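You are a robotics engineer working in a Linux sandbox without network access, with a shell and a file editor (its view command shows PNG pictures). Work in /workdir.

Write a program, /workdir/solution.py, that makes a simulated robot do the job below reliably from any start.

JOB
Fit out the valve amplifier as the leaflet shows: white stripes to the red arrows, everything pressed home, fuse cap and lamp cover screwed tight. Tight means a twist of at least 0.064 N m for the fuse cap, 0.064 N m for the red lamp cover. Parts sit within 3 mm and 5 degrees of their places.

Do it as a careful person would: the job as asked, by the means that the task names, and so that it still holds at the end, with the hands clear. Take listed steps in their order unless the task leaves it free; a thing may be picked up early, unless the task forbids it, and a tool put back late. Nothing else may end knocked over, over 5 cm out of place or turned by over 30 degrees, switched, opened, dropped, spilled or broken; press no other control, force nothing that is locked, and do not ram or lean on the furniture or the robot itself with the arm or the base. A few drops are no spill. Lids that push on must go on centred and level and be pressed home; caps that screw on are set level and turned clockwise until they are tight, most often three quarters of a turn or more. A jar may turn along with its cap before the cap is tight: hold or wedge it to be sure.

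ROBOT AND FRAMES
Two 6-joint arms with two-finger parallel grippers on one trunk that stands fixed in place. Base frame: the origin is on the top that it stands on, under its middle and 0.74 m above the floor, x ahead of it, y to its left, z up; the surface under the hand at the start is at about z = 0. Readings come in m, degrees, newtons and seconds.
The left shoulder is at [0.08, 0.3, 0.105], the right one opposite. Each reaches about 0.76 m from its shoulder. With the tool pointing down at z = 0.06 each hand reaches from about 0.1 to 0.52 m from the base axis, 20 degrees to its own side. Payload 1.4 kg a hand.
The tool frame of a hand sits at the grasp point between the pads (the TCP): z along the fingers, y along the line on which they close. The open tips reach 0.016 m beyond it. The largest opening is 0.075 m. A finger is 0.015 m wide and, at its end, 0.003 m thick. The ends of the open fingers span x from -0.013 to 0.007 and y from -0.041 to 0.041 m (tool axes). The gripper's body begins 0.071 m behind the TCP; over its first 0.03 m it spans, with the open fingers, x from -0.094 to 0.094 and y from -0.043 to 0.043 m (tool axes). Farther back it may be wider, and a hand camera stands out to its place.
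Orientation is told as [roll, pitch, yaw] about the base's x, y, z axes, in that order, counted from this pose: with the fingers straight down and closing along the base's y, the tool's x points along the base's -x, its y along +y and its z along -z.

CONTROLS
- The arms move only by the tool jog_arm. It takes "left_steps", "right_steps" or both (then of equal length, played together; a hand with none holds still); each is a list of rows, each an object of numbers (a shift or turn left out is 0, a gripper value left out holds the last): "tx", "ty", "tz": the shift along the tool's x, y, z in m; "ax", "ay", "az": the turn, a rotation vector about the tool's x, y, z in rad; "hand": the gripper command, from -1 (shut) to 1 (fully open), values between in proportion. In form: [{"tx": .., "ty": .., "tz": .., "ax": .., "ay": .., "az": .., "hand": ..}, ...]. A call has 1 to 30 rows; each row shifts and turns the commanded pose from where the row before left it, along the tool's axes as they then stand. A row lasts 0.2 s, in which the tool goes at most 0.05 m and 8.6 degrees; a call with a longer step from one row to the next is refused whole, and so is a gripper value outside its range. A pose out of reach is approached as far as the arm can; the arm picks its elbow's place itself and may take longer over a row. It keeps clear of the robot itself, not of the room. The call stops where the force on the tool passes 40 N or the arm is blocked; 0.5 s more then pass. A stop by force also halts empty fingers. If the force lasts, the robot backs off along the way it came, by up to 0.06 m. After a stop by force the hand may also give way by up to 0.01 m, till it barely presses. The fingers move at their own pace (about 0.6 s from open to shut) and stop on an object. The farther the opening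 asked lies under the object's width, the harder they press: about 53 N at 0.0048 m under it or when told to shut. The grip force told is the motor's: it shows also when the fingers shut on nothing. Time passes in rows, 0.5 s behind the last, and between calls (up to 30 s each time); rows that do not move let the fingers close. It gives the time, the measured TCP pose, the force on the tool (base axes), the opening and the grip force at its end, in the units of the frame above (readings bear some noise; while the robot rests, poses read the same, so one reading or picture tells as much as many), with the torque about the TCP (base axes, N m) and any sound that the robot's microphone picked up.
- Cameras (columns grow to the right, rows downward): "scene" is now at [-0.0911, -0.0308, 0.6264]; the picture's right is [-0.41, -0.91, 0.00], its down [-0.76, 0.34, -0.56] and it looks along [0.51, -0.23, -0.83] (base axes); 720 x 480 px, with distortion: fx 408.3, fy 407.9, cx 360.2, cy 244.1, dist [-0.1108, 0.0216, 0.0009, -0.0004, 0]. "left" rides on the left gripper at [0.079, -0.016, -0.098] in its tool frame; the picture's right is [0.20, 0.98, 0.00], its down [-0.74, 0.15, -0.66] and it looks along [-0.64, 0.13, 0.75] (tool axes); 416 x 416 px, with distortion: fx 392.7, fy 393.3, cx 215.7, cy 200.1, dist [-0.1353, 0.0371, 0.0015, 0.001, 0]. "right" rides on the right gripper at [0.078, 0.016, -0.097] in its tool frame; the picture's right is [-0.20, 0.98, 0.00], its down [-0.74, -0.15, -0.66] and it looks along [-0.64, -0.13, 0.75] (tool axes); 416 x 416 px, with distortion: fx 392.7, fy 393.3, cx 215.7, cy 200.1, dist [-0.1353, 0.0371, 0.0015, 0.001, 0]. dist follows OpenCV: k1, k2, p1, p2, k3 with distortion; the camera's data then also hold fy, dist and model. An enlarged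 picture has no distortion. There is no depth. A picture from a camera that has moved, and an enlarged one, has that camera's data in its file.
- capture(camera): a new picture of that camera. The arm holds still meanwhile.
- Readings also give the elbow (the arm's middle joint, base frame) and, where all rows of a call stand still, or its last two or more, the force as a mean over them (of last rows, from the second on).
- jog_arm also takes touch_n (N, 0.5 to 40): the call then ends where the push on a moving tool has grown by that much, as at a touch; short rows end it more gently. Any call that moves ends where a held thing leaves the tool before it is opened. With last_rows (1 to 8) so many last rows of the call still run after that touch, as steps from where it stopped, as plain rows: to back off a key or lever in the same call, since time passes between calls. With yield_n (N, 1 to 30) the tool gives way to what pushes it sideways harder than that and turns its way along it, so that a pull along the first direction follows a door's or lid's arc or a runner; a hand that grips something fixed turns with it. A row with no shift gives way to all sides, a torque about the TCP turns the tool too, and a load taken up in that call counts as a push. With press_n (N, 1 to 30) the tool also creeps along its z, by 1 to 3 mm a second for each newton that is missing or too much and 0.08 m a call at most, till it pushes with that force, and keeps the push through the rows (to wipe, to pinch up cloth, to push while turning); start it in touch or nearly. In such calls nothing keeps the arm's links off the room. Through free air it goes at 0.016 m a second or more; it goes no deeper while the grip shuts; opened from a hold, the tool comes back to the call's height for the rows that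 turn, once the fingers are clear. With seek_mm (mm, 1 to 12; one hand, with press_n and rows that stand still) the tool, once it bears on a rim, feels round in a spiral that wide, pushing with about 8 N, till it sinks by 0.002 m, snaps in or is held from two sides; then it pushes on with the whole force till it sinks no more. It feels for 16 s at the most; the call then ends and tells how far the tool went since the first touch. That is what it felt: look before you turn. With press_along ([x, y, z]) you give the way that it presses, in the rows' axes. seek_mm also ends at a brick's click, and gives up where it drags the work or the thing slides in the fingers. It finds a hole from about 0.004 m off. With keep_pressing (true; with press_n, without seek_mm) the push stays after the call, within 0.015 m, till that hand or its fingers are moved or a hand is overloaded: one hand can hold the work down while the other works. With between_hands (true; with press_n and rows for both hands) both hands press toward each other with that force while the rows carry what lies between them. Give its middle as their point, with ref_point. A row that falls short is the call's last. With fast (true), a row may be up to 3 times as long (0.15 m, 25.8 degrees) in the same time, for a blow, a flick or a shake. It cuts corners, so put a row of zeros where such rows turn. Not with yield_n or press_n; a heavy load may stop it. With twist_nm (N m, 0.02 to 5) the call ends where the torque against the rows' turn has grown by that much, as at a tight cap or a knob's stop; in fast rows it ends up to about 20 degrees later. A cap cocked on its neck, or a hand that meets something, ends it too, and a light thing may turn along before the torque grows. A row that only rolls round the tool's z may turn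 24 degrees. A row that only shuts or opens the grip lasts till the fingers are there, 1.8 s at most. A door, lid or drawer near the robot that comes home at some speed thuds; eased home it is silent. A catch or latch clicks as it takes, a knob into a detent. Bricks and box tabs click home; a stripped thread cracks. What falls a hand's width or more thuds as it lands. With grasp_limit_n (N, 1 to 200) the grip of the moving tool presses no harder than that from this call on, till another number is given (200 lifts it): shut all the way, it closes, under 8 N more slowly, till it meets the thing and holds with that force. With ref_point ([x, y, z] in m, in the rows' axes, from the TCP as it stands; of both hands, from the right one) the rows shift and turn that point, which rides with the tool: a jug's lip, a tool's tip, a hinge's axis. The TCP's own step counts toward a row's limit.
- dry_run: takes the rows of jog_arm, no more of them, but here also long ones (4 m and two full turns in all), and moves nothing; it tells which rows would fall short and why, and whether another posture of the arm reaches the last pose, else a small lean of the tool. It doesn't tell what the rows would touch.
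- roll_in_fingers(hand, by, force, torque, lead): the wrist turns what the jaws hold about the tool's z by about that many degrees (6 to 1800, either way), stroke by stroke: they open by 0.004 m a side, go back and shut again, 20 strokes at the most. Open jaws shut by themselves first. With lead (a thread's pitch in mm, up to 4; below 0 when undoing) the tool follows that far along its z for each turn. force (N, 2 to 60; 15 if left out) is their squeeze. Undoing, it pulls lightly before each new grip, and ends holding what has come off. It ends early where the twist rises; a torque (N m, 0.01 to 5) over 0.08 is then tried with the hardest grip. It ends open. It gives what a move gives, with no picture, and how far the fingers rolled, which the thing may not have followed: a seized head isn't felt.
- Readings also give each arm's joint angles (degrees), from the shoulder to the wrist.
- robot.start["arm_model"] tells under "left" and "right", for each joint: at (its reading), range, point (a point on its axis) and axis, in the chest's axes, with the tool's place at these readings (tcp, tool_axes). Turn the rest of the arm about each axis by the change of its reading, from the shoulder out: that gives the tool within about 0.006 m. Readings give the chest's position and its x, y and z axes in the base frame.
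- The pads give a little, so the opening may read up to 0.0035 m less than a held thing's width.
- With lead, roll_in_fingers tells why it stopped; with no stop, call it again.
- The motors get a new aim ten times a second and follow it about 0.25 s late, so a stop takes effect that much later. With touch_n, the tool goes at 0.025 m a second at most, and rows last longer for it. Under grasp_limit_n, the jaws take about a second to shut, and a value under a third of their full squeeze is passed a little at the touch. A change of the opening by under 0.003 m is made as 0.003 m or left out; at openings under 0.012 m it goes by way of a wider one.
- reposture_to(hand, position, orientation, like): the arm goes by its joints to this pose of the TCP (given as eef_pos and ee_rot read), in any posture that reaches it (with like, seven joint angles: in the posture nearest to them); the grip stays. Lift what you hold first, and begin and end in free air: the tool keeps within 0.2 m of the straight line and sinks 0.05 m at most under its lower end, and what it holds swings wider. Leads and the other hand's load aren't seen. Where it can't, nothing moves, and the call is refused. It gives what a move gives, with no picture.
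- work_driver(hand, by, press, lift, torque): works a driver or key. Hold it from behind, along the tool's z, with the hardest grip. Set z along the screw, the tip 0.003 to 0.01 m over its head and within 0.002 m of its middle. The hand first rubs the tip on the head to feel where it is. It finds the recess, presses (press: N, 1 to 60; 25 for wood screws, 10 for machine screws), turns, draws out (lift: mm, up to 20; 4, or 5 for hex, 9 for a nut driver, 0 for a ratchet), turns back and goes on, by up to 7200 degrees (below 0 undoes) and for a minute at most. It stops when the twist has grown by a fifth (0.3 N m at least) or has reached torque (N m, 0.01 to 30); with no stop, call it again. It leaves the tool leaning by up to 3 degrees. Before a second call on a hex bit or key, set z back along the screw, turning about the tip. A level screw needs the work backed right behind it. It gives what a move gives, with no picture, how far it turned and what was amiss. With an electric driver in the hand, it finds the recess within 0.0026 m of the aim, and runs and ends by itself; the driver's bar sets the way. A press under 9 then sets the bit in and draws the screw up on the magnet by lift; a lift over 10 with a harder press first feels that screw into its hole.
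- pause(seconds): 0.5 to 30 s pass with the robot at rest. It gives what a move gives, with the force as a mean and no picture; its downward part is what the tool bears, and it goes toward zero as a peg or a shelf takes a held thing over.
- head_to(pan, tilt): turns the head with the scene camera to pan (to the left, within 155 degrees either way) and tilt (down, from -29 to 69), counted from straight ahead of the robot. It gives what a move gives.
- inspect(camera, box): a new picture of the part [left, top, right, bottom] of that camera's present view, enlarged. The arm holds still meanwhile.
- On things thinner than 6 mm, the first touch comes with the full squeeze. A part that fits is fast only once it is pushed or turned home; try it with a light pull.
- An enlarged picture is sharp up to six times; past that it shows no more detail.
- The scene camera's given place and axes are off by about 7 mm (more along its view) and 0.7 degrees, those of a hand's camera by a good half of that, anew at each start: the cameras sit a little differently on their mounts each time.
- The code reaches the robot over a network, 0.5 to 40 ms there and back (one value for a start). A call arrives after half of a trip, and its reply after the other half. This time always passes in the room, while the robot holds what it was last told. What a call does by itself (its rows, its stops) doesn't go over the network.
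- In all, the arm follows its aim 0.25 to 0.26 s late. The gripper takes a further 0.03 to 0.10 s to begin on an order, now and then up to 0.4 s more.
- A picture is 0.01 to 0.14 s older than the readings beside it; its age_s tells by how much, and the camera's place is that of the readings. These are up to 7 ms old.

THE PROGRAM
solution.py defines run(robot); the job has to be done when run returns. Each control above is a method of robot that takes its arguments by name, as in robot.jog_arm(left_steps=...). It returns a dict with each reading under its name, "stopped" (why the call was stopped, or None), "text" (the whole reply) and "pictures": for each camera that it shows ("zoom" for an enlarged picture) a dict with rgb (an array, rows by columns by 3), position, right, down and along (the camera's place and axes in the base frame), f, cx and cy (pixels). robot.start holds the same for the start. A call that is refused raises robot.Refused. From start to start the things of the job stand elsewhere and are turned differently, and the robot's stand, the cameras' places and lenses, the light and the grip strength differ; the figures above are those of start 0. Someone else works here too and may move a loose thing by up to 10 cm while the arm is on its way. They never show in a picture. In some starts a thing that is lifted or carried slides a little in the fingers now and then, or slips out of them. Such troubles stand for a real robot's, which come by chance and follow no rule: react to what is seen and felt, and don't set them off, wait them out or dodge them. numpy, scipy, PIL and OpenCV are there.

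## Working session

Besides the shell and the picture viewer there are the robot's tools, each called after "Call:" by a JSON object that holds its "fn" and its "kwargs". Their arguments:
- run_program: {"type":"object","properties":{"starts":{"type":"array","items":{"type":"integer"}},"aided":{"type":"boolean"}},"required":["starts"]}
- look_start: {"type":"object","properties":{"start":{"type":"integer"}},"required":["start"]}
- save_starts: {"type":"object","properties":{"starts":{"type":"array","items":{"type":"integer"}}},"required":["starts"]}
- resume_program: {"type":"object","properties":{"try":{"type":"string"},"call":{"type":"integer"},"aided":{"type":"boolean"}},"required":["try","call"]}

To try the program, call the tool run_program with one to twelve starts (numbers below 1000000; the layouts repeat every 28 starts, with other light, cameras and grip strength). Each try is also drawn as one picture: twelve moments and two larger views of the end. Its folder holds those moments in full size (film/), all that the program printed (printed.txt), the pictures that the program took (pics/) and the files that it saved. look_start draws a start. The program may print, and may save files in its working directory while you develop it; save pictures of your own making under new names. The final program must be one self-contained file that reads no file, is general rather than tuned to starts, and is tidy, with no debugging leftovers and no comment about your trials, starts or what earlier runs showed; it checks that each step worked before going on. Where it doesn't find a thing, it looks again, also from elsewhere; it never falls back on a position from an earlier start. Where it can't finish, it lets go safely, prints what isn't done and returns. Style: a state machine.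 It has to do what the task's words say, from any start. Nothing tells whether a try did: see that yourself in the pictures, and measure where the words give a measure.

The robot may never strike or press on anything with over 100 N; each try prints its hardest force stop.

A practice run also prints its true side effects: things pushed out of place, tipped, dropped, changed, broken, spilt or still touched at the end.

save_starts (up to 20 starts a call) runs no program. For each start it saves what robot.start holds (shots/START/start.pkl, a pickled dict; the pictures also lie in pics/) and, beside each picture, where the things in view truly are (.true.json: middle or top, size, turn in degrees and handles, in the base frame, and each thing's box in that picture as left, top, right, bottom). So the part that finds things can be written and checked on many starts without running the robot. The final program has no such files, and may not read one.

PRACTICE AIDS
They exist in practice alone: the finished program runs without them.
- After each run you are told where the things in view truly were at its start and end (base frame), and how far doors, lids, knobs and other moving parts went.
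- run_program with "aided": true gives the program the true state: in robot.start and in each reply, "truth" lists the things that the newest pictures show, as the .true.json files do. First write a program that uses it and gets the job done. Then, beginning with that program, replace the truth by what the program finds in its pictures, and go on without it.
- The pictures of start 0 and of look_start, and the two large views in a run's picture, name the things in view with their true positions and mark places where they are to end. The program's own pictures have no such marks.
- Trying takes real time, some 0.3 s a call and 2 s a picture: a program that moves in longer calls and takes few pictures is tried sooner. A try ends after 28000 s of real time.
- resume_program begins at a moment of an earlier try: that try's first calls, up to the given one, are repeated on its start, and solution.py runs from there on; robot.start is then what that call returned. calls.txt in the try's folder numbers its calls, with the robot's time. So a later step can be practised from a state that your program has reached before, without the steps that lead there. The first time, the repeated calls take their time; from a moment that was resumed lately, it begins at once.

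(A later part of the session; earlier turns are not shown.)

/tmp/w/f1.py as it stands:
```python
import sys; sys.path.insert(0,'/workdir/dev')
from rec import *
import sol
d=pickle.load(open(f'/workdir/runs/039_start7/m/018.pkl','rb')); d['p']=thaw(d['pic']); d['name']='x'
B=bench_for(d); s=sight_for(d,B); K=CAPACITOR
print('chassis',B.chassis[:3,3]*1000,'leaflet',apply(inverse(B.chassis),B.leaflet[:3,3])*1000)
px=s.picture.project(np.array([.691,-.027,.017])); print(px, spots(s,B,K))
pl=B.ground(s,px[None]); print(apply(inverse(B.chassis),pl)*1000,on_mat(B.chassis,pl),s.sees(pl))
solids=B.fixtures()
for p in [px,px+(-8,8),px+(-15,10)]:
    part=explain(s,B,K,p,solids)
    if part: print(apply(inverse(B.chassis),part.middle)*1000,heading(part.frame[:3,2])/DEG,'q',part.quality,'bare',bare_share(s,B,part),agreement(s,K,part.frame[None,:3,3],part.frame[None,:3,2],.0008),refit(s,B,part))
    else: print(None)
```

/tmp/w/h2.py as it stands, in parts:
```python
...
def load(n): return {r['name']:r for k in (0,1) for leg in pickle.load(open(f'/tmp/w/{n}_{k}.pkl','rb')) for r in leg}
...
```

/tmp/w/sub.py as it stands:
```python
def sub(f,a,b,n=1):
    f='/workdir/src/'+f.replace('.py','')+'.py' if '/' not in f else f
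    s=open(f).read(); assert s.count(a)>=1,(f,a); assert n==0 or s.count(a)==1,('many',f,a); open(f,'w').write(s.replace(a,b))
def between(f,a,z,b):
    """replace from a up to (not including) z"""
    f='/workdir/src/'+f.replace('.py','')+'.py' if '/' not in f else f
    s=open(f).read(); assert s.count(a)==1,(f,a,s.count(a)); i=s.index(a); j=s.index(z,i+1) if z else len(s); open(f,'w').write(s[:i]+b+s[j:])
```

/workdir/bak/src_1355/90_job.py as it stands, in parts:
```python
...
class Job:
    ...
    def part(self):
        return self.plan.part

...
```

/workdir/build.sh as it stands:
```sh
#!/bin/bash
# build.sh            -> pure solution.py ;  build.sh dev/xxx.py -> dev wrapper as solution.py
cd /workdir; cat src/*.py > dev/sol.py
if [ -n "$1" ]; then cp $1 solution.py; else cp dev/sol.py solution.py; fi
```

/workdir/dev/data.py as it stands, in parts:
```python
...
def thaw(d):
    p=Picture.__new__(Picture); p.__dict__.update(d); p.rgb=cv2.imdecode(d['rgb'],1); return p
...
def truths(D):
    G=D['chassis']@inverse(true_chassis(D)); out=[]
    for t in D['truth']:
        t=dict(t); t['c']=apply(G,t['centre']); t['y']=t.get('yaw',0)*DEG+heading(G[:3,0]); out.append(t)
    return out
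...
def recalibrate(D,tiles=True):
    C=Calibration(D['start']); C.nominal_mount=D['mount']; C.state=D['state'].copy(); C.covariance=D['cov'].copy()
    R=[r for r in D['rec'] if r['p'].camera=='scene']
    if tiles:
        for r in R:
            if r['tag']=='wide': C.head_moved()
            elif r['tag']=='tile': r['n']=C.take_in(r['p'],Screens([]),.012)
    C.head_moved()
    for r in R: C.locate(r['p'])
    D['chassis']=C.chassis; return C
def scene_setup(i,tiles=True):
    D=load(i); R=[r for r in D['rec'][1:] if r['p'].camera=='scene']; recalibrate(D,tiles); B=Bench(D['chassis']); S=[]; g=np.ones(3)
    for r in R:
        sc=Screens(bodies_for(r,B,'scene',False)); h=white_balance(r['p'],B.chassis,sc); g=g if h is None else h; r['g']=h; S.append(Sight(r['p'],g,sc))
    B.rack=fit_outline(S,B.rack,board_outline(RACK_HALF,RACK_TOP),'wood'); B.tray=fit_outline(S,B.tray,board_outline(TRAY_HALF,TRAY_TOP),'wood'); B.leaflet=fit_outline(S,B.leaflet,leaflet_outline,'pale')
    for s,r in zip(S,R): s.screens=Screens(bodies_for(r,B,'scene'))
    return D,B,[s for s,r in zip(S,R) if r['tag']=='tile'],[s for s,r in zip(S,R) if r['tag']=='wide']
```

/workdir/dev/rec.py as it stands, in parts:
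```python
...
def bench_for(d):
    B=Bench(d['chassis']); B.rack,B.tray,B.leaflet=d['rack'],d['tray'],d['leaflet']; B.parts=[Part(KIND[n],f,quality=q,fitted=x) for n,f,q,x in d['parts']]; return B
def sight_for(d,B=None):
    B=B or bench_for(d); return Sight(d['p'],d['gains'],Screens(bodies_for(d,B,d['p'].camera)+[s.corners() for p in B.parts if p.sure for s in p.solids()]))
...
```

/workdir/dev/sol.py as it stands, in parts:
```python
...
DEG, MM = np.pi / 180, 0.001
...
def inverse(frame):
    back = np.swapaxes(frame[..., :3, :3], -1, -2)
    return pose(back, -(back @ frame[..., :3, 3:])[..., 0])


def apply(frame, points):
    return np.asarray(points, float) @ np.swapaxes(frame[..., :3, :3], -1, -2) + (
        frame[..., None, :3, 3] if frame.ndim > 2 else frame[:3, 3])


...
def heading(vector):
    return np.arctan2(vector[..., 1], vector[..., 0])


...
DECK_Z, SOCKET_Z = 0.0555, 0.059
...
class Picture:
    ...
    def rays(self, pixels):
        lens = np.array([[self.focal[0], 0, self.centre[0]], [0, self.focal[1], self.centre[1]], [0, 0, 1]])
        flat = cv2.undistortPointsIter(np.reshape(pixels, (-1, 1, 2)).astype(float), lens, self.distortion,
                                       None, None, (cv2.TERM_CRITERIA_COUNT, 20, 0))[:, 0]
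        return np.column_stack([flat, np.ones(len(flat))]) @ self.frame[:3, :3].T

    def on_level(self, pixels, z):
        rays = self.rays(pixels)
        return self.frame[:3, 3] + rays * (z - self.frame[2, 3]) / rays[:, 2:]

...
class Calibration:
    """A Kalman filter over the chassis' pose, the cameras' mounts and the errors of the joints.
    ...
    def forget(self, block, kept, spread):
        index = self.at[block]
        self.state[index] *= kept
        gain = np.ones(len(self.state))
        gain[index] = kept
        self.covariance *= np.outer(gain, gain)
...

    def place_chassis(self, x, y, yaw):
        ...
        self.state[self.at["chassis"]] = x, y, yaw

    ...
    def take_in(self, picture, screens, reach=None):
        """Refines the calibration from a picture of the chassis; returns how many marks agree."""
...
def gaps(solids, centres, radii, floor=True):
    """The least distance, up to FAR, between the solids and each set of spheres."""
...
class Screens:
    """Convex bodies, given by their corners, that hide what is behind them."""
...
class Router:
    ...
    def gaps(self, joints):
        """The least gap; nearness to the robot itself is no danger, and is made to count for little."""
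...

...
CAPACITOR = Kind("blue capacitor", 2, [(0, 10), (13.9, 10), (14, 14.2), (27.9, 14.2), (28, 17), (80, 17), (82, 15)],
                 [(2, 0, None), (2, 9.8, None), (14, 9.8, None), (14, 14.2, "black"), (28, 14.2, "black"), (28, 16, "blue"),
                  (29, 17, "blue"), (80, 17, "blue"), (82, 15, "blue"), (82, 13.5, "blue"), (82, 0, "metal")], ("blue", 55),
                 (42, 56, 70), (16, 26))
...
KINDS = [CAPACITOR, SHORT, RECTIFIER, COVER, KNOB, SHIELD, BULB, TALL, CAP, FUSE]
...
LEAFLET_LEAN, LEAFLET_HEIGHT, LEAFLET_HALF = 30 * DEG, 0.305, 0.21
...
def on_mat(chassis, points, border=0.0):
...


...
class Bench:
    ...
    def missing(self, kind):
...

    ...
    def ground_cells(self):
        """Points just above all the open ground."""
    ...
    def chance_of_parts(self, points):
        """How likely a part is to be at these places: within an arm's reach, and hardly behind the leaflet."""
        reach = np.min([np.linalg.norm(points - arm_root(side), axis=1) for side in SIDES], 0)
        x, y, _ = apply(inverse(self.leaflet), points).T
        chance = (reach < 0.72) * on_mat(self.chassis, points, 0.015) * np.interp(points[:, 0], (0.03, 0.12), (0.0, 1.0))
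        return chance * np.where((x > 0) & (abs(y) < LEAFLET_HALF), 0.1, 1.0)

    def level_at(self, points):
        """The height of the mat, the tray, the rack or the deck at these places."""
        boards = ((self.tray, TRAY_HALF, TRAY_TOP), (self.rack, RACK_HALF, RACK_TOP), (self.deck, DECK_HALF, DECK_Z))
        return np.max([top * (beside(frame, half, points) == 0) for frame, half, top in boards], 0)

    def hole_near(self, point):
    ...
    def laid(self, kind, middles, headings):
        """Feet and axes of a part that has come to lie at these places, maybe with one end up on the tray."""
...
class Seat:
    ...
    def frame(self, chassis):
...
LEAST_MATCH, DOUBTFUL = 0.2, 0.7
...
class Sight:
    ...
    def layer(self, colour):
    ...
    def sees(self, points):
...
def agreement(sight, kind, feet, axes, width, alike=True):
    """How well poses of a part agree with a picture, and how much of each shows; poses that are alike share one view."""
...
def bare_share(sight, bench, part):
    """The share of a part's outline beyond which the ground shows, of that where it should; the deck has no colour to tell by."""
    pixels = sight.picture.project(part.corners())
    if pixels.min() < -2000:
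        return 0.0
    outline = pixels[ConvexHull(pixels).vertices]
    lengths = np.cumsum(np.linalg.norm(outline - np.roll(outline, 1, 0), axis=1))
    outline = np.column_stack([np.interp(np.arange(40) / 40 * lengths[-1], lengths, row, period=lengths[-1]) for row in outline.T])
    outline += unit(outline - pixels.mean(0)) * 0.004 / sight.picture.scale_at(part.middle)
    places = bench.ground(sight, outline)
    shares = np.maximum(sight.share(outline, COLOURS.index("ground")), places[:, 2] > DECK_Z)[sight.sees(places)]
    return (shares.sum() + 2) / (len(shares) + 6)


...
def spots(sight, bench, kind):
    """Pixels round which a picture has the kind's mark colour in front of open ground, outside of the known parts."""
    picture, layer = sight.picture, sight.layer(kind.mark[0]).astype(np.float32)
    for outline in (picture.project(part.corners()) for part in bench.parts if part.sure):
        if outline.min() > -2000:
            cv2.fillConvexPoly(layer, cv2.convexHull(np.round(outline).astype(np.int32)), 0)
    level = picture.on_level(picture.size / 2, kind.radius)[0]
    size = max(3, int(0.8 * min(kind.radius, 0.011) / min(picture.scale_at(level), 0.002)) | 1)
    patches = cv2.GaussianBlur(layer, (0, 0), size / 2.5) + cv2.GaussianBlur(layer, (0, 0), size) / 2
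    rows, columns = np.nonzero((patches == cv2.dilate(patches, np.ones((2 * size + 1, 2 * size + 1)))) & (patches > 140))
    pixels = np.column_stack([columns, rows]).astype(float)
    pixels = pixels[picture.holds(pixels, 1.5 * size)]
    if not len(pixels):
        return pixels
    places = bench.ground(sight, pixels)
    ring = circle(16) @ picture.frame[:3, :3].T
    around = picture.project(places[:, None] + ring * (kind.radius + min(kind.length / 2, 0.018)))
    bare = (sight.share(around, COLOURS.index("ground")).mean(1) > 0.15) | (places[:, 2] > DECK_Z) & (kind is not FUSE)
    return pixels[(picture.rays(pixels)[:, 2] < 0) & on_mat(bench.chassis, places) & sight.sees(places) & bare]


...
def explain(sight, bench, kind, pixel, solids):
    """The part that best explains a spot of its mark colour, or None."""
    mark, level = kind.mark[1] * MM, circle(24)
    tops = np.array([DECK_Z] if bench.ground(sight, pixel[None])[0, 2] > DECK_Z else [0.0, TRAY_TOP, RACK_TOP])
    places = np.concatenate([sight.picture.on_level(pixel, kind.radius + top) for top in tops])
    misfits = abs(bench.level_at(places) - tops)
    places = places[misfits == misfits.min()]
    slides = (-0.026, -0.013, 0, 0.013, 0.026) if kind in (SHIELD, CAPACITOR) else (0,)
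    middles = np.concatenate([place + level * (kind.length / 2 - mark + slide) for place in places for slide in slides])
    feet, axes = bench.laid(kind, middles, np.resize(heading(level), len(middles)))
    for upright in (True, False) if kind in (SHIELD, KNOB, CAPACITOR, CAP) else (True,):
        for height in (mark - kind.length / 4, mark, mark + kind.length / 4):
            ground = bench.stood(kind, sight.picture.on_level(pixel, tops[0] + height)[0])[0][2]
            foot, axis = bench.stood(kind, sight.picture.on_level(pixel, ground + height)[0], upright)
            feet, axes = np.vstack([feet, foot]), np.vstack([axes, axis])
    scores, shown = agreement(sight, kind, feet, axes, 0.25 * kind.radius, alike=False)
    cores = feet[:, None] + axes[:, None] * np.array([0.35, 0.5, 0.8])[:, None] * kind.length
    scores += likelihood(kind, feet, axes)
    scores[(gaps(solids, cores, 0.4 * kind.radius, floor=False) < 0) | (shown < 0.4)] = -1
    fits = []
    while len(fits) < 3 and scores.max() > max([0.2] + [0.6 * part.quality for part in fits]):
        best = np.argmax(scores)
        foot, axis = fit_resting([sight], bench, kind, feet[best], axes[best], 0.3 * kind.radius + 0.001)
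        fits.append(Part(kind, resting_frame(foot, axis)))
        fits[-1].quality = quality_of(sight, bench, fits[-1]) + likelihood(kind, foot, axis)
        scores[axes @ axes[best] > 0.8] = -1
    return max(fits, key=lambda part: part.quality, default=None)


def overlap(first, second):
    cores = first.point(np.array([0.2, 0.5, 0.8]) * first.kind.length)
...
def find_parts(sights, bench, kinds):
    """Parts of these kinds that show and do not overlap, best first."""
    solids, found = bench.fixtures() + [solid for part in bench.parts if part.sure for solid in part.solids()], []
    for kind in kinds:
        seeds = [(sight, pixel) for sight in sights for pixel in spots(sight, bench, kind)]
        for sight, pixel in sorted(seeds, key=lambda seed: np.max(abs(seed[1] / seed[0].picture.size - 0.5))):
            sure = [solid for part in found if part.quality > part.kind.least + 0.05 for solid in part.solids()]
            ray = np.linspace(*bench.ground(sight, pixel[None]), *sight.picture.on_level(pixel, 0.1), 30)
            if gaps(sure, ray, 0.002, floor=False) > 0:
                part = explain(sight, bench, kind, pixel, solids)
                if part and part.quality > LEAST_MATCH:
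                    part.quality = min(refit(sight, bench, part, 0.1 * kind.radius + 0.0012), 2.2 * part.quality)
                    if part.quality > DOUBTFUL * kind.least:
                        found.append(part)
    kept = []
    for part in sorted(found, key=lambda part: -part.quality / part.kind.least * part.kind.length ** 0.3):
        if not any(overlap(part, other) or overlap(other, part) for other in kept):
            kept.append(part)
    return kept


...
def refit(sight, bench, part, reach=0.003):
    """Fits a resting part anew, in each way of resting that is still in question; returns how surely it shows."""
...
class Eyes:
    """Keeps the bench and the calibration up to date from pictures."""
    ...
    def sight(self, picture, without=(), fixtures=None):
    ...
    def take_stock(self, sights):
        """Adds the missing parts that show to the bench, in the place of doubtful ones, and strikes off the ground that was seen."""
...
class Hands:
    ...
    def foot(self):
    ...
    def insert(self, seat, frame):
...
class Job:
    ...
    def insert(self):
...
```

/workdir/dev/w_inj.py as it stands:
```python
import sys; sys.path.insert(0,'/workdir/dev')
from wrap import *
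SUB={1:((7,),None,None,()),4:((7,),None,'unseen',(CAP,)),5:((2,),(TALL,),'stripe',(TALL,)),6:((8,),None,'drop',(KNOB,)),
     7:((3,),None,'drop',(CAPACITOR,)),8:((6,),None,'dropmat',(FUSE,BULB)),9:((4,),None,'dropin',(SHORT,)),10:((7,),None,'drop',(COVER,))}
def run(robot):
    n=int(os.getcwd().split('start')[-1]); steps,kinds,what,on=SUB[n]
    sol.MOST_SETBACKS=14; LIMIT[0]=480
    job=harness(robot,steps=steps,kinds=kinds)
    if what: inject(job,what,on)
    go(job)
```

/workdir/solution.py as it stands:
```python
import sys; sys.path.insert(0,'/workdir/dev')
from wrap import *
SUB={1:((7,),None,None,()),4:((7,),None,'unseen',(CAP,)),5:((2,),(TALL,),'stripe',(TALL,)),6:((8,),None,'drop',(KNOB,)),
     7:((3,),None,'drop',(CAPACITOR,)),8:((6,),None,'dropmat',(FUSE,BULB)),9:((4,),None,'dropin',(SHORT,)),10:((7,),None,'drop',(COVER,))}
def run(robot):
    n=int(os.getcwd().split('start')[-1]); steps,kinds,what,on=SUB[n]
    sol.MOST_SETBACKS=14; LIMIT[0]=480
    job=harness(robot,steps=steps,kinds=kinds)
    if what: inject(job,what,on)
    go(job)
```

```bash
cd /workdir; export OMP_NUM_THREADS=1 OPENBLAS_NUM_THREADS=1; cat > /tmp/w/sv.py <<'E'
import sys; sys.path.insert(0,'/workdir/dev')
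from data import *
import sol
tot=[0,0,0]
for i in map(int,sys.argv[1:]):
    D,B,S,W=scene_setup(i); T=truths(D); t0=time.time()
    E=Eyes.__new__(Eyes); E.bench=B; E.unseen=B.ground_cells(); E.take_stock(S); kept=B.parts
    false=[(p.kind.name,round(p.quality,2),p.sure,apply(inverse(B.chassis),p.middle)*1000) for p in kept if min([np.linalg.norm(t["c"]-p.middle) for t in T if t["name"]==p.kind.name],default=9)>.015]
    miss=[(k.name,int(B.missing(k))) for k in KINDS if B.missing(k)]
    tot[0]+=sum(m[1] for m in miss); tot[1]+=len(false); tot[2]+=sum(f[2] for f in false)
    print(i,"%.1f"%(time.time()-t0),miss,"FALSE",false,flush=True)
print('missing,false,false sure',tot)
E
(python3 /tmp/w/sv.py $(seq 0 2 27) > /tmp/w/sv0a.txt 2>&1 & python3 /tmp/w/sv.py $(seq 1 2 27) > /tmp/w/sv0b.txt 2>&1; wait); cat /tmp/w/sv0a.txt /tmp/w/sv0b.txt | cut -c1-250
```

```text
Still running in the background as job /tmp/bash_jobs.1000/f85c31e86215 (pid 14001).
```

```bash
cd /workdir; cat src/30_rig.py; cat /tmp/w/sv0a.txt /tmp/w/sv0b.txt | cut -c1-250
```

```text
# ----------------------------------------------------------------------------
# The robot, moved in true (calibrated) poses
# ----------------------------------------------------------------------------

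FULL_OPENING = 0.075
ROW_SECONDS = 0.2
JOINT_LAG, MOST_BEND = 0.2 * DEG, 11 * DEG
STIFFNESS = np.array([85.0, 85.0, 85.0, 12.0, 12.0, 12.0])
ROW_KEYS = ("tx", "ty", "tz", "ax", "ay", "az")
ROW_LIMITS = np.array([0.049, 8.4 * DEG])


def straight_poses(start, end, count):
    """Evenly spaced poses after the start, up to the end."""
    step = step_between(start, end)
    shares = np.arange(1, count + 1)[:, None] / count
    return start @ pose(Rotation.from_rotvec(shares * step[3:]).as_matrix(), shares * step[:3])


def rows_through(poses):
    return [dict(zip(ROW_KEYS, map(float, step))) for step in step_between(np.array(poses[:-1]), np.array(poses[1:]))]


def bent(side, joints, point, force):
    """What the soft arm has to be told, so that in this posture a point of the tool exerts that force."""
    return joints + slopes(lambda posture: apply(tool_pose(side, posture), point), joints)[1].T @ force / STIFFNESS


class Rig:
    """The arms, the head and the cameras."""

    def __init__(self, robot):
        self.robot, self.reply = robot, robot.start
        self.calibration = Calibration(robot.start)
        self.commanded = {side: read_tool(robot.start, side) for side in SIDES}
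        self.lenses = {name: Picture(name, data) for name, data in robot.start["pictures"].items()}
        self.aim = {side: FULL_OPENING for side in SIDES}
        self.stopped, self.heard = set(), ""

    def call(self, control, **arguments):
        try:
            reply = getattr(self.robot, control)(**arguments)
        except self.robot.Refused as refusal:
            raise Trouble(f"{control} was refused: {refusal}") from None
        self.heard += "".join(line for line in reply["text"].splitlines() if line.startswith("heard"))
        if "left_eef_pos" in reply:
            self.reply = reply
            for side in SIDES:
                self.calibration.arm_moved(side, self.read_joints(side))
        return reply

    def read_joints(self, side):
        joints = joints_for(side, read_tool(self.reply, side))
        told = np.array(self.reply[side + "_joint angles"])[[0, 1, 3, 4, 5, 6]] * DEG
        return joints if np.all(abs(joints - told) < 1 * DEG) else told

    def joints(self, side):
        return self.calibration.true_joints(side, self.read_joints(side))

    def tool(self, side):
        return tool_pose(side, self.joints(side))

    def width(self, side):
        return self.reply[side + "_width"]

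    def latches(self):
        """How many more snaps than pops have been heard."""
        return self.heard.count("snap") - self.heard.count("pop")

    def twist(self, side):
        """The torque on the tool about the upright."""
        return self.reply[side + "_ft_torque"][2]

    # Looking

    def turn_head(self, point):
        offset = point - self.lenses["scene"].told[:3, 3]
        tilt = np.arctan2(-offset[2], np.hypot(offset[0], offset[1]))
        self.call("head_to", pan=float(np.clip(heading(offset) / DEG, -150, 150)), tilt=float(np.clip(tilt / DEG, -25, 68)))
        self.calibration.head_moved()
        return self.look("scene")

    def look(self, camera):
        picture = Picture(camera, self.call("capture", camera=camera)["pictures"][camera])
        self.calibration.locate(picture)
        self.lenses[camera] = picture
        return picture

    def lens(self, camera):
        """The camera as it stands now, for telling where things will show."""
        lens = self.lenses[camera]
        view = Picture.__new__(Picture)
        view.__dict__.update(lens.__dict__)
        if camera != "scene":
            view.told = read_tool(self.reply, camera) @ self.calibration.nominal_mount[camera]
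        self.calibration.locate(view)
        return view

    def look_closely(self, camera, points, border=0.01):
        """An enlarged picture of these points, or None if they are out of view."""
        lens, points = self.lens(camera), np.reshape(points, (-1, 3))
        pixels = lens.project(points)
        if pixels.min() < -2000 or not lens.holds(pixels.mean(0), 4):
            return None
        half = (np.ptp(pixels, axis=0) / 2 + border / lens.scale_at(points.mean(0)))
        half = np.maximum(half, lens.size / 12)
        middle = (pixels.min(0) + pixels.max(0)) / 2
        low, high = np.maximum(middle - half, 0), np.minimum(middle + half, lens.size - 1)
        if np.all(high - low > 0.8 * lens.size):
            return self.look(camera)
        reply = self.call("inspect", camera=camera, box=[int(round(v)) for v in (*low, *high)])
        picture = Picture(camera, reply["pictures"]["zoom"])
        self.calibration.locate(picture)
        return picture

    # Moving

    def jog(self, side, joints, opening=None, **options):
        """Runs through true postures, one for each row. The fingers narrow in the first row or widen in the last."""
        joints = np.reshape(joints, (-1, 6))
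        if np.isnan(joints).any():
            raise Trouble("a pose is out of reach")
        anchors = np.unique(np.r_[np.arange(0, len(joints), 5), len(joints) - 1])
        errors = np.array([joints[k] - self.calibration.read_joints(side, joints[k]) for k in anchors])
        errors = np.column_stack([np.interp(np.arange(len(joints)), anchors, column) for column in errors.T])
        poses, limits = [self.commanded[side]], ROW_LIMITS * (3 if options.get("fast") else 1)
        for target in tool_pose(side, np.clip(joints - errors, JOINT_LOW, JOINT_HIGH)):
            sizes = np.linalg.norm(step_between(poses[-1], target).reshape(2, 3), axis=1)
            poses += list(straight_poses(poses[-1], target, 1 + int(max(sizes / limits))))
        rows = rows_through(poses)
        if opening is not None:
            rows[0 if opening < self.aim[side] else -1]["hand"] = self.grip_command(side, opening)
        for first in range(0, len(rows), 30):
            reply = self.call("jog_arm", **{side + "_steps": rows[first:first + 30]}, **options)
            if reply["stopped"] or "out of reach" in reply["text"]:
                self.commanded[side] = read_tool(reply, side)
                self.stopped.add(side)
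                if reply["stopped"]:
                    raise Trouble(f"the {side} arm has stopped: {reply['stopped']}")
                self.relax(side)
                if np.any(np.linalg.norm(step_between(self.commanded[side], poses[-1]).reshape(2, 3), axis=1) > (0.004, 3 * DEG)):
                    raise Astray(f"a pose is out of the {side} arm's reach")
                return
        self.commanded[side] = poses[-1]

    def would_reach(self, side, tool):
        """Whether the robot lets the tool come to a pose, however near to its own body that is."""
        joints = joints_for(side, shifted(tool, 0.002 * unit(arm_root(side) * (1, 1, 0) - tool[:3, 3])))
        if np.isnan(joints).any() or own_arm_gaps(side, joints)[0] > 0.005:
            return True
        way = np.linspace(self.read_joints(side), self.calibration.read_joints(side, joints), 5)[1:]
        return "no clear posture" not in self.call("dry_run", **{side + "_steps": rows_through([self.commanded[side], *tool_pose(side, way)])})["text"]

    def relax(self, side):
        """After a stop, makes the pose in which the arm stands exactly its commanded one."""
        if side in self.stopped:
            self.stopped.remove(side)
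            told, reply = read_tool(self.reply, side), self.reply
            self.call("reposture_to", hand=side, position=reply[side + "_eef_pos"], orientation=reply[side + "_ee_rot"])
            self.commanded[side] = told

    def grip_command(self, side, opening):
        self.aim[side] = float(np.clip(opening, 0, FULL_OPENING))
        return 2 * self.aim[side] / FULL_OPENING - 1

    def set_fingers(self, side, opening, squeeze=200.0):
        if self.call("jog_arm", **{side + "_steps": [{"hand": self.grip_command(side, opening)}]}, grasp_limit_n=squeeze)["stopped"]:
            self.stopped.add(side)
        self.relax(side)

    def glide(self, side, target, speed=0.08, lead=0.0):
        """Moves the tool in a straight line; the lead is added to the joints to make up for their lag."""
        start = self.tool(side)
        step = step_between(start, target)
        count = int(np.ceil(max(np.linalg.norm(step[:3]) / (speed * ROW_SECONDS), np.linalg.norm(step[3:]) / (6 * DEG), 1)))
        self.jog(side, joints_for(side, straight_poses(start, target, count)) + lead)

    def lead_toward(self, side, target):
        """By how much the joints have to be told past a pose to get there."""
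        return JOINT_LAG * np.clip((joints_for(side, target) - self.joints(side)) / JOINT_LAG, -1, 1)

    def push(self, side, point, force):
        """Bends the soft arm so that a point of the tool pushes straight down; returns how high the point then is."""
        told = self.calibration.true_joints(side, joints_for(side, self.commanded[side]))
        goal = bent(side, self.joints(side), point, -UP * force)
        try:
            self.jog(side, told + np.array([0.4, 0.75, 1, 1])[:, None] * (goal - told))
        except Trouble:
            self.relax(side)
        return apply(self.tool(side), point)[2]

    def most_push(self, side, point):
        """The hardest such push under which the wrist does not give too much."""
        joints = self.joints(side)
        return MOST_BEND / abs(bent(side, joints, point, -UP) - joints).max()

    def ease(self, side):
        """Takes the push off the arm."""
        told = self.calibration.true_joints(side, joints_for(side, self.commanded[side]))
        self.jog(side, np.linspace(told, self.joints(side), 3)[1:])


class Descent:
    """Brings a point of the tool exactly over a place and lowers it from there.

    Friction leaves each joint short of its aim by a steady amount if it always comes from
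    the same side, so each approach starts a little higher and learns from the one before.
    """

    def __init__(self, rig, side, point, target):
        self.rig, self.side, self.point, self.target = rig, side, point, target
        run_up = joints_for(side, shifted(target, 0.007 * UP)) - joints_for(side, target)
        self.run_up = np.copysign(np.maximum(abs(run_up), 0.7 * DEG), run_up)
        self.lead = -JOINT_LAG * np.sign(self.run_up)

    def miss(self):
        return apply(self.rig.tool(self.side), self.point) - apply(self.target, self.point)

    def hover_at(self, target, tolerance):
        self.target, goal = target, joints_for(self.side, target)
        for _ in range(4):
            self.rig.jog(self.side, [goal + self.run_up] * 2 + [goal + share * self.run_up + self.lead for share in (0.4, 0)])
            self.lead = np.clip(self.lead + goal - self.rig.joints(self.side), -6 * JOINT_LAG, 6 * JOINT_LAG)
            if np.linalg.norm(self.miss()[:2]) < tolerance:
                return

    def sink(self, depth, speed=0.02):
        """Goes down by so much; returns how far the point has stayed above that."""
        start, self.target = self.target, shifted(self.target, -depth * UP)
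        poses = straight_poses(start, self.target, int(np.ceil(max(abs(depth) / (speed * ROW_SECONDS), 1))))
        self.rig.jog(self.side, joints_for(self.side, poses) + self.lead)
        return self.miss()[2]

    def feel_down(self, rim, level):
        """Lowers the point in short steps past a rim, till it is held up or at the level; returns how high it then is."""
        for stop in np.unique(np.maximum(rim - np.r_[0.004, np.arange(0.009, 0.08, 0.01)], level - 0.001))[::-1]:
            short = self.sink(max(apply(self.target, self.point)[2] - stop, 0), 0.02 if stop > rim - 0.01 else 0.05)
            if short > 0.0028 and self.sink(0.0025) - short > 0.0012:
                break
        return apply(self.rig.tool(self.side), self.point)[2]
0 24.6 [('blue capacitor', 1), ('short valve', 2), ('red lamp cover', 1), ('cream knob', 1), ('valve shield', 2)] FALSE [('blue capacitor', np.float64(0.56), np.True_, array([165.7, 275. ,  16.9]))]
2 18.6 [('blue capacitor', 1), ('short valve', 1), ('tall valve', 1)] FALSE [('blue capacitor', 0.7, True, array([151.7, 253.3,  16.7])), ('short valve', 0.52, True, array([210.6, 327.6,  13.3])), ('short valve', 0.51, True, array([-147.9,  138.8,   
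4 44.5 [('blue capacitor', 2), ('short valve', 3), ('rectifier valve', 1), ('red lamp cover', 1), ('cream knob', 4), ('valve shield', 1), ('pilot bulb', 1), ('tall valve', 2), ('fuse cap', 1)] FALSE [('blue capacitor', 0.31, False, array([147.6, 372.
6 114.1 [('blue capacitor', 2), ('short valve', 2), ('red lamp cover', 1), ('cream knob', 4), ('tall valve', 2), ('fuse cap', 1), ('white fuse', 1)] FALSE [('short valve', 0.49, True, array([-144.6,   72.8,   14. ])), ('short valve', 0.39, False, arr
8 14.7 [('tall valve', 1)] FALSE []
10 13.9 [('blue capacitor', 1), ('cream knob', 2), ('tall valve', 2)] FALSE [('blue capacitor', 0.51, True, array([229.6, 377.8,  17.5])), ('short valve', 0.61, True, array([-193.2,  322.6,   13.4])), ('short valve', 0.6, True, array([-251.1,   83.4,
12 13.5 [('short valve', 1), ('cream knob', 2), ('tall valve', 1)] FALSE [('short valve', 0.36, False, array([195.6, 347.1,  12.6])), ('rectifier valve', 0.63, True, array([-171. ,  100.5,   16. ])), ('red lamp cover', 0.7, True, array([-134.8, -135.
14 306.7 [('blue capacitor', 2), ('short valve', 3), ('rectifier valve', 1), ('red lamp cover', 1), ('cream knob', 4), ('tall valve', 2), ('fuse cap', 1), ('white fuse', 1)] FALSE [('short valve', 0.36, False, array([-86. , 393.3,  13. ])), ('short v
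1 23.9 [('blue capacitor', 1), ('cream knob', 3), ('valve shield', 3), ('fuse cap', 1)] FALSE [('blue capacitor', 0.48, True, array([ 46.3, 400.4,  17.2])), ('short valve', 0.58, True, array([-191.5,  230.8,   14.4])), ('short valve', 0.56, True, arr
3 161.4 [('blue capacitor', 1), ('short valve', 3), ('rectifier valve', 1), ('cream knob', 3), ('valve shield', 3), ('pilot bulb', 1), ('tall valve', 2), ('fuse cap', 1), ('white fuse', 1)] FALSE [('blue capacitor', 0.43, True, array([-84.6, 379.5,  
5 11.5 [('valve shield', 1), ('fuse cap', 1)] FALSE []
7 16.6 [('blue capacitor', 1), ('rectifier valve', 1), ('cream knob', 2), ('valve shield', 1), ('pilot bulb', 1), ('fuse cap', 1)] FALSE [('blue capacitor', 0.54, True, array([150. , -14.3,  17.1])), ('blue capacitor', 0.4, False, array([275.2, 289.6
9 147.9 [('blue capacitor', 1), ('short valve', 1), ('cream knob', 2), ('valve shield', 1), ('tall valve', 1), ('fuse cap', 1), ('white fuse', 1)] FALSE [('blue capacitor', 0.45, True, array([ 91.7, 394.2,  16.8])), ('blue capacitor', 0.35, False, ar
11 60.9 [('blue capacitor', 1), ('short valve', 2), ('red lamp cover', 1), ('cream knob', 3), ('pilot bulb', 1), ('tall valve', 2), ('fuse cap', 1), ('white fuse', 1)] FALSE [('blue capacitor', 0.47, True, array([121. , 238.6,  15.9])), ('blue capaci
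13 13.3 [('valve shield', 1), ('tall valve', 1)] FALSE [('rectifier valve', 0.57, True, array([241.3, 324.4,  16.9])), ('cream knob', 0.78, True, array([ 236.7, -340.1,    8.4])), ('valve shield', 0.39, False, array([-63.7, 176.4,  73.6])), ('pilot b
15 34.1 [('blue capacitor', 2), ('red lamp cover', 1), ('cream knob', 2), ('tall valve', 1)] FALSE [('blue capacitor', 0.4, False, array([298.8, 393.8,  17.3])), ('blue capacitor', 0.37, False, array([153.8, 356.7,  49.9])), ('short valve', 0.59, Tru
17 11.3 [('blue capacitor', 1), ('valve shield', 1)] FALSE []
19 32.1 [('rectifier valve', 1), ('red lamp cover', 1), ('cream knob', 2), ('tall valve', 1), ('fuse cap', 1)] FALSE [('blue capacitor', 0.54, True, array([-209.8,  381.9,   16.3])), ('blue capacitor', np.float64(0.53), np.True_, array([168. , 359.9,
```

```bash
kill -- -$(cat /tmp/bash_jobs.1000/f85c31e86215/pid); cd /workdir; sed -n 1,400p src/20_calibration.py | grep -n "def \|^class \|^[A-Z_, ]* = " ; sed -n '/^class Calibration/,/def arm_moved/p' src/20_calibration.py
```

```text
6:DECK_Z, SOCKET_Z = 0.0555, 0.059
7:FRONT_SOCKETS = [(-0.002, y) for y in (0.136, 0.074, 0.012, -0.062, -0.124)]
8:BACK_SOCKETS = [(0.062, y) for y in (0.096, 0.034, -0.032)]
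9:SHAFTS = [(-0.0635, y) for y in (0.150, 0.098, 0.046, -0.006)]
10:PIN_HOLES = [(0.00875 * np.cos(a), 0.00875 * np.sin(a)) for a in np.arange(22.5, 360, 45) * DEG]
11:DIAL_DOTS = [(0.017 * np.cos(a), 0.017 * np.sin(a)) for a in np.arange(-120, 121, 30) * DEG]
12:FINGERTIP = np.array([(5.6, 0.16, 15.2), (-4.7, 0.16, 15.2), (-31.7, 0.16, -12), (5.6, 7.4, -12), (5.6, 2.7, 15.2)]) * MM
15:class Picture:
18:    def __init__(self, camera, data):
28:    def project(self, points, frame=None):
43:    def rays(self, pixels):
49:    def on_level(self, pixels, z):
53:    def holds(self, pixels, border=1):
56:    def scale_at(self, point):
61:def sample(image, pixels):
70:def level_grid(x_range, y_range, z, step):
75:def peak_of(scores):
86:def pattern(half, step, ground, discs):
96:def find_pattern(picture, grey, frame, centre, drawing, step, reach, least):
109:def chassis_marks(picture, chassis, screens, reach=None):
136:class Calibration:
143:    PASSING = {"scene": np.array([3e-4] * 3 + [0.03 * DEG] * 3), "arm": np.array([0.1, 0.06, 0.06, 0.12, 0.14, 0.1]) * DEG}
144:    MOUNT_SPREAD = [0.003, 0.003, 0.008] + [0.35 * DEG] * 3
146:    def __init__(self, start):
168:    def chassis(self):
171:    def forget(self, block, kept, spread):
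179:    def place_chassis(self, x, y, yaw):
183:    def head_moved(self):
186:    def arm_moved(self, side, joints):
192:    def joint_errors(self, side, torques, state=None):
197:    def true_joints(self, side, read):
200:    def read_joints(self, side, true):
204:    def mount(self, side, state=None):
208:    def camera_model(self, picture):
217:    def locate(self, picture):
220:    def fitted(self, picture, camera, points, pixels, noise):
241:    def take_in(self, picture, screens, reach=None):
245:        def over_chassis(state):
269:    def take_in_rack(self, picture, rack, holes, pixels, doubt):
275:        def moved(state):
285:    def take_in_fingertips(self, pictures, opening):
309:    def take_in_level(self, picture, point, level):
318:    def fix_chassis(self):
325:def read_tool(reply, side):
330:def find_chassis(picture):
class Calibration:
    """A Kalman filter over the chassis' pose, the cameras' mounts and the errors of the joints.

    Each camera also has a passing error that is forgotten as its joints move on, so that
    the latest look at the chassis counts most while the arm stays near that posture.
    """

    PASSING = {"scene": np.array([3e-4] * 3 + [0.03 * DEG] * 3), "arm": np.array([0.1, 0.06, 0.06, 0.12, 0.14, 0.1]) * DEG}
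    MOUNT_SPREAD = [0.003, 0.003, 0.008] + [0.35 * DEG] * 3

    def __init__(self, start):
        blocks = {"chassis": ([0, 0, 0], [0.02, 0.02, 0.05]), "rack": ([0, 0, 0], [0, 0, 0]),
                  "scene mount": ([0] * 6, [0.005, 0.005, 0.015] + [0.6 * DEG] * 3),
                  "scene passing": ([0] * 6, self.PASSING["scene"])}
        self.nominal_mount, self.joints, self.play, self.local = {}, {}, {}, dict.fromkeys(SIDES, 0.0)
        for side in SIDES:
            blocks[side + " mount"] = ([0] * 6, self.MOUNT_SPREAD)
            blocks[side + " zero"] = ([0] * 6, np.array([0.7, 0.7, 0.7, 1.5, 1.5, 2.5]) * DEG)
            blocks[side + " flex"] = (np.array([0, 0.03, 0.03, 0.3, 0.3, 0]) * DEG, np.array([0, 0.05, 0.05, 0.3, 0.3, 0]) * DEG)
            blocks[side + " play"] = (np.array([0.12, 0.03, 0.02, 0.02, 0.05, 0.04]) * DEG,
                                      np.array([0.06, 0.02, 0.02, 0.04, 0.05, 0.05]) * DEG)
            blocks[side + " sag"] = (np.array([0, 0, 0, 0.11, 0.15, 0]) * DEG, np.array([0, 0, 0, 0.1, 0.1, 0]) * DEG)
            blocks[side + " passing"] = ([0] * 6, self.PASSING["arm"])
            tool = read_tool(start, side)
            self.nominal_mount[side] = inverse(tool) @ Picture(side, start["pictures"][side]).told
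            self.joints[side], self.play[side] = joints_for(side, tool), np.zeros(6)
        ends = np.cumsum([len(mean) for mean, _ in blocks.values()])
        self.at = {name: np.arange(end - len(blocks[name][0]), end) for name, end in zip(blocks, ends)}
        self.state = np.concatenate([mean for mean, _ in blocks.values()]).astype(float)
        self.covariance = np.diag(np.concatenate([spread for _, spread in blocks.values()]) ** 2 + 1e-14)

    @property
    def chassis(self):
        return flat_pose(*self.state[self.at["chassis"]])

    def forget(self, block, kept, spread):
        index = self.at[block]
        self.state[index] *= kept
        gain = np.ones(len(self.state))
        gain[index] = kept
        self.covariance *= np.outer(gain, gain)
        self.covariance[index, index] += (1 - np.square(kept)) * np.square(spread)

    def place_chassis(self, x, y, yaw):
        self.forget("chassis", 0.0, [0.015, 0.015, 0.04])
        self.state[self.at["chassis"]] = x, y, yaw

    def head_moved(self):
        self.forget("scene passing", 0.0, self.PASSING["scene"])

    def arm_moved(self, side, joints):
```

```bash
cd /workdir; export OMP_NUM_THREADS=1 OPENBLAS_NUM_THREADS=1; cd /tmp/w; python3 - <<'E'
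from sub import *
between('/workdir/dev/data.py',"    C=Calibration(D['start']); C.nominal_mount","    R=[r for r in D['rec'] if r['p'].camera=='scene']\n    if tiles","    C=Calibration(D['start']); c=D['chassis']; C.place_chassis(c[0,3],c[1,3],heading(c[:3,0])); C.forget('chassis',1.0,0); i=C.at['chassis']; C.covariance[i,i]=np.square([.002,.002,.003])\n")
sub('/workdir/dev/data.py',"r['n']=C.take_in(r['p'],Screens([]),.012)","r['n']=C.take_in(r['p'],Screens([]),.025)")
E
cd /workdir; (timeout 280 python3 /tmp/w/sv.py $(seq 0 2 27) > /tmp/w/sv0a.txt 2>&1 & timeout 280 python3 /tmp/w/sv.py $(seq 1 2 27) > /tmp/w/sv0b.txt 2>&1; wait); cat /tmp/w/sv0a.txt /tmp/w/sv0b.txt | cut -c1-250
```

```text
0 22.5 [('blue capacitor', 1), ('short valve', 2), ('red lamp cover', 1), ('cream knob', 1), ('valve shield', 2)] FALSE [('blue capacitor', np.float64(0.49), np.True_, array([174.3, 271.8,  17.1]))]
2 17.6 [('blue capacitor', 1), ('valve shield', 1)] FALSE [('blue capacitor', 0.63, True, array([162.1, 223.4,  18.2])), ('valve shield', 0.36, False, array([ 97.7, 287.6,  39.6]))]
4 12.8 [('blue capacitor', 1), ('cream knob', 1), ('pilot bulb', 1), ('fuse cap', 1)] FALSE [('short valve', 0.43, True, array([160.8, 100.7,  13.8]))]
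6 14.3 [('red lamp cover', 1), ('valve shield', 1), ('fuse cap', 1)] FALSE [('valve shield', 0.36, False, array([ 93.7, 224.2,  40.8]))]
8 14.8 [] FALSE []
10 16.2 [('blue capacitor', 1), ('cream knob', 2), ('valve shield', 1), ('tall valve', 1)] FALSE []
12 12.0 [('short valve', 1), ('cream knob', 2), ('tall valve', 1)] FALSE []
14 12.3 [('valve shield', 1)] FALSE [('cream knob', 0.81, True, array([ 128.4, -272.6,    8.5])), ('valve shield', 0.42, False, array([ 96.9, 283.3,  39.3]))]
16 10.7 [('short valve', 2), ('red lamp cover', 1), ('cream knob', 1), ('valve shield', 2), ('pilot bulb', 1)] FALSE [('blue capacitor', 0.46, True, array([179.4, 239.5,  17. ]))]
18 8.4 [('red lamp cover', 1), ('cream knob', 2), ('valve shield', 1), ('pilot bulb', 1), ('tall valve', 2), ('fuse cap', 1)] FALSE []
20 16.3 [('cream knob', 2), ('valve shield', 1), ('fuse cap', 1)] FALSE []
22 9.6 [('red lamp cover', 1), ('cream knob', 1), ('valve shield', 1)] FALSE []
24 13.2 [] FALSE []
26 10.8 [('red lamp cover', 1), ('cream knob', 1)] FALSE []
missing,false,false sure [50, 8, np.int64(5)]
1 19.8 [('blue capacitor', 1), ('short valve', 2), ('cream knob', 3), ('valve shield', 1), ('pilot bulb', 1), ('fuse cap', 1)] FALSE []
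3 11.4 [('blue capacitor', 1), ('cream knob', 1), ('pilot bulb', 1), ('tall valve', 1), ('fuse cap', 1)] FALSE []
5 13.6 [('short valve', 1), ('valve shield', 1), ('fuse cap', 1)] FALSE []
7 13.6 [('rectifier valve', 1), ('cream knob', 2), ('valve shield', 1), ('pilot bulb', 1), ('fuse cap', 1)] FALSE [('valve shield', 0.61, True, array([102.6, 293.4,  39.5]))]
9 14.6 [('cream knob', 1), ('valve shield', 1)] FALSE []
11 11.7 [('valve shield', 1), ('pilot bulb', 1)] FALSE []
13 10.7 [('valve shield', 1), ('tall valve', 1)] FALSE []
15 12.5 [] FALSE [('cream knob', 0.78, True, array([ 204.6, -415.8,    8.1]))]
17 9.6 [('blue capacitor', 1), ('valve shield', 1)] FALSE []
19 11.7 [('rectifier valve', 1), ('tall valve', 1)] FALSE []
21 10.5 [('cream knob', 1), ('valve shield', 1)] FALSE []
23 11.7 [('blue capacitor', 1)] FALSE []
25 16.2 [('red lamp cover', 1), ('tall valve', 1)] FALSE []
27 14.4 [('short valve', 1), ('cream knob', 3), ('valve shield', 1), ('fuse cap', 1)] FALSE []
missing,false,false sure [44, 2, 2]
```

```bash
cd /tmp/w; export OMP_NUM_THREADS=1 OPENBLAS_NUM_THREADS=1; python3 - <<'E'
from sub import *
sub('50_parts','''        x, y, _ = apply(inverse(self.leaflet), points).T
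        chance = (reach < 0.72) * on_mat(self.chassis, points, 0.015) * np.interp(points[:, 0], (0.03, 0.12), (0.0, 1.0))
        return chance * np.where((x > 0) & (abs(y) < LEAFLET_HALF), 0.1, 1.0)
''','''        chance = (reach < 0.72) * on_mat(self.chassis, points, 0.015) * np.interp(points[:, 0], (0.03, 0.12), (0.0, 1.0))
        return chance * np.where(self.is_open(points), 1.0, 0.1)

    def is_open(self, points):
        """Whether these places lie over the mat, and not over the leaflet's foot."""
        flat = apply(inverse(self.leaflet), points)
        return on_mat(self.chassis, points) & ((flat[..., 0] < 0) | (abs(flat[..., 1]) > LEAFLET_HALF))
''')
sub('60_vision','''places[:, 2] > DECK_Z)[sight.sees(places)]
''','''places[:, 2] > DECK_Z)[sight.sees(places) & bench.is_open(places)]
''')
sub('60_vision','''    return pixels[(picture.rays(pixels)[:, 2] < 0) & on_mat(bench.chassis, places) & sight.sees(places) & bare]
''','''    inside = on_mat(bench.chassis, picture.on_level(pixels, kind.radius))
    return pixels[(picture.rays(pixels)[:, 2] < 0) & inside & sight.sees(places) & bare]
''')
E
cd /workdir; ./build.sh dev/w_inj.py; python3 /tmp/w/f1.py;  (timeout 280 python3 /tmp/w/sv.py $(seq 0 2 27) > /tmp/w/sv1a.txt 2>&1 & timeout 280 python3 /tmp/w/sv.py $(seq 1 2 27) > /tmp/w/sv1b.txt 2>&1; wait); for x in a b; do diff <(cut -d' ' -f1,3- /tmp/w/sv0$x.txt) <(cut -d' ' -f1,3- /tmp/w/sv1$x.txt) | cut -c1-300; done
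```

```text
chassis [ 350.2 -267.7    0. ] leaflet [189.6   3.5   0. ]
[251.8 281.6] [[265. 250.]]
[[372.  225.3   1. ]] [ True] [ True]
[330. 236.  17.] 38.472388907890114 q 0.3326968550682068 bare 0.787675 (array([0.3], dtype=float32), array([1.])) 0.1242440429783092
[329.9 235.6  17. ] 37.65134529310808 q 0.34182190895080566 bare 0.7845005 (array([0.3], dtype=float32), array([1.])) 0.12361100410397696
[328.5 236.5  17. ] 35.16123397354279 q 0.38203930854797363 bare 0.7988795 (array([0.4], dtype=float32), array([1.])) 0.13984046694785562
```

```bash
cd /workdir; export OMP_NUM_THREADS=1 OPENBLAS_NUM_THREADS=1; cat > /tmp/w/f2.py <<'E'
import sys; sys.path.insert(0,'/workdir/dev')
from rec import *
import sol
d=pickle.load(open(f'/workdir/runs/039_start7/m/018.pkl','rb')); d['p']=thaw(d['pic']); d['name']='x'
B=bench_for(d); s=sight_for(d,B); K=CAPACITOR
fr=sol.fit_resting
def spy(sights,bench,kind,foot,axis,reach):
    r=fr(sights,bench,kind,foot,axis,reach); print('  seed',apply(inverse(B.chassis),foot+axis*.041)*1000,int(heading(axis)/DEG),axis[2].round(1),'->',apply(inverse(B.chassis),r[0]+r[1]*.041)*1000,int(heading(r[1])/DEG),agreement(s,K,r[0][None],r[1][None],.0008)[0]*100); return r
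sol.fit_resting=spy
for p in find_parts([s],B,[K]): print(p.quality,apply(inverse(B.chassis),p.middle)*1000,heading(p.frame[:3,2])/DEG)
f,a=B.laid(K,apply(B.chassis,(.351,.252,.017)),np.array(212*DEG)); print(agreement(s,K,f[None],a[None],.0008)[0]*100,agreement(s,K,f[None],a[None],.004)[0]*100)
print(apply(inverse(B.chassis),s.picture.on_level(np.array([265.,250]),.017))*1000)
for p in [(255,260),(262,255),(245,270),(250,275),(270,262)]: print(s.rgb[p[1],p[0]],s.layer('blue')[p[1],p[0]])
E
python3 /tmp/w/f2.py
```

```text
  seed [330.9 241.6  17. ] 45 0.0 -> [328.2 236.7  17. ] 35 [38.1]
  seed [351.2 260.8  17. ] -135 0.0 -> [350.9 252.   17. ] -146 [37.8]
  seed [350. 261.  17.] -59 0.0 -> [347.4 262.1  17. ] -62 [17.2]
[35.8] [49.]
[[350.5 260.1  17. ]]
[ 48.2  68.2 113.9] 131
[ 42.3  64.4 113.4] 234
[ 68.   85.5 128.8] 108
[ 47.9  70.6 118.7] 173
[ 37.   61.  111.5] 254
```

```bash
cd /tmp/w; export OMP_NUM_THREADS=1 OPENBLAS_NUM_THREADS=1; python3 - <<'E'
from sub import *
sub('60_vision','''    """The part that best explains a spot of its mark colour, or None."""''','''    """The poses of a part that best explain a spot of its mark colour, best first."""''')
sub('60_vision','''    return max(fits, key=lambda part: part.quality, default=None)


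def overlap''','''    fits.sort(key=lambda part: -part.quality)
    return [part for part in fits if part.quality > max(LEAST_MATCH, 0.8 * fits[0].quality)]


def overlap''')
between('60_vision','''            if gaps(sure, ray, 0.002, floor=False) > 0:
''','''    kept = []''','''            for part in explain(sight, bench, kind, pixel, solids) if gaps(sure, ray, 0.002, floor=False) > 0 else ():
                part.quality = min(refit(sight, bench, part, 0.1 * kind.radius + 0.0012), 2.2 * part.quality)
                if part.quality > DOUBTFUL * kind.least:
                    found.append(part)
                if part.sure:
                    break
''')
E
cd /workdir; ./build.sh dev/w_inj.py; python3 /tmp/w/f2.py | head -5;  (timeout 280 python3 /tmp/w/sv.py $(seq 0 2 27) > /tmp/w/sv1a.txt 2>&1 & timeout 280 python3 /tmp/w/sv.py $(seq 1 2 27) > /tmp/w/sv1b.txt 2>&1; wait); for x in a b; do diff <(cut -d' ' -f1,3- /tmp/w/sv0$x.txt) <(cut -d' ' -f1,3- /tmp/w/sv1$x.txt) | cut -c1-300; done; cut -d' ' -f2 /tmp/w/sv1?.txt | tr '\n' ' '
```

```text
  seed [330.9 241.6  17. ] 45 0.0 -> [328.2 236.7  17. ] 35 [38.1]
  seed [351.2 260.8  17. ] -135 0.0 -> [350.9 252.   17. ] -146 [37.8]
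  seed [350. 261.  17.] -59 0.0 -> [347.4 262.1  17. ] -62 [17.2]
0.6323006150899264 [351.2 252.1  16.8] -144.30621915328697
[35.8] [49.]
1c1
< 0 [('blue capacitor', 1), ('short valve', 2), ('red lamp cover', 1), ('cream knob', 1), ('valve shield', 2)] FALSE [('blue capacitor', np.float64(0.49), np.True_, array([174.3, 271.8,  17.1]))]
---
> 0 [('blue capacitor', 1), ('short valve', 2), ('red lamp cover', 1), ('cream knob', 1), ('valve shield', 2)] FALSE []
9c9
< 16 [('short valve', 2), ('red lamp cover', 1), ('cream knob', 1), ('valve shield', 2), ('pilot bulb', 1)] FALSE [('blue capacitor', 0.46, True, array([179.4, 239.5,  17. ]))]
---
> 16 [('short valve', 2), ('red lamp cover', 1), ('cream knob', 1), ('valve shield', 2), ('pilot bulb', 1)] FALSE []
15c15
< missing,false,false [50, 8, np.int64(5)]
---
> missing,false,false [50, 6, 3]
25.1 21.0 17.5 15.5 16.0 18.6 14.1 16.7 12.0 9.4 17.9 9.0 14.5 12.3 sure 20.2 12.3 15.8 15.1 18.5 12.5 11.4 12.9 11.2 15.4 14.3 12.4 17.1 17.7 sure 
```

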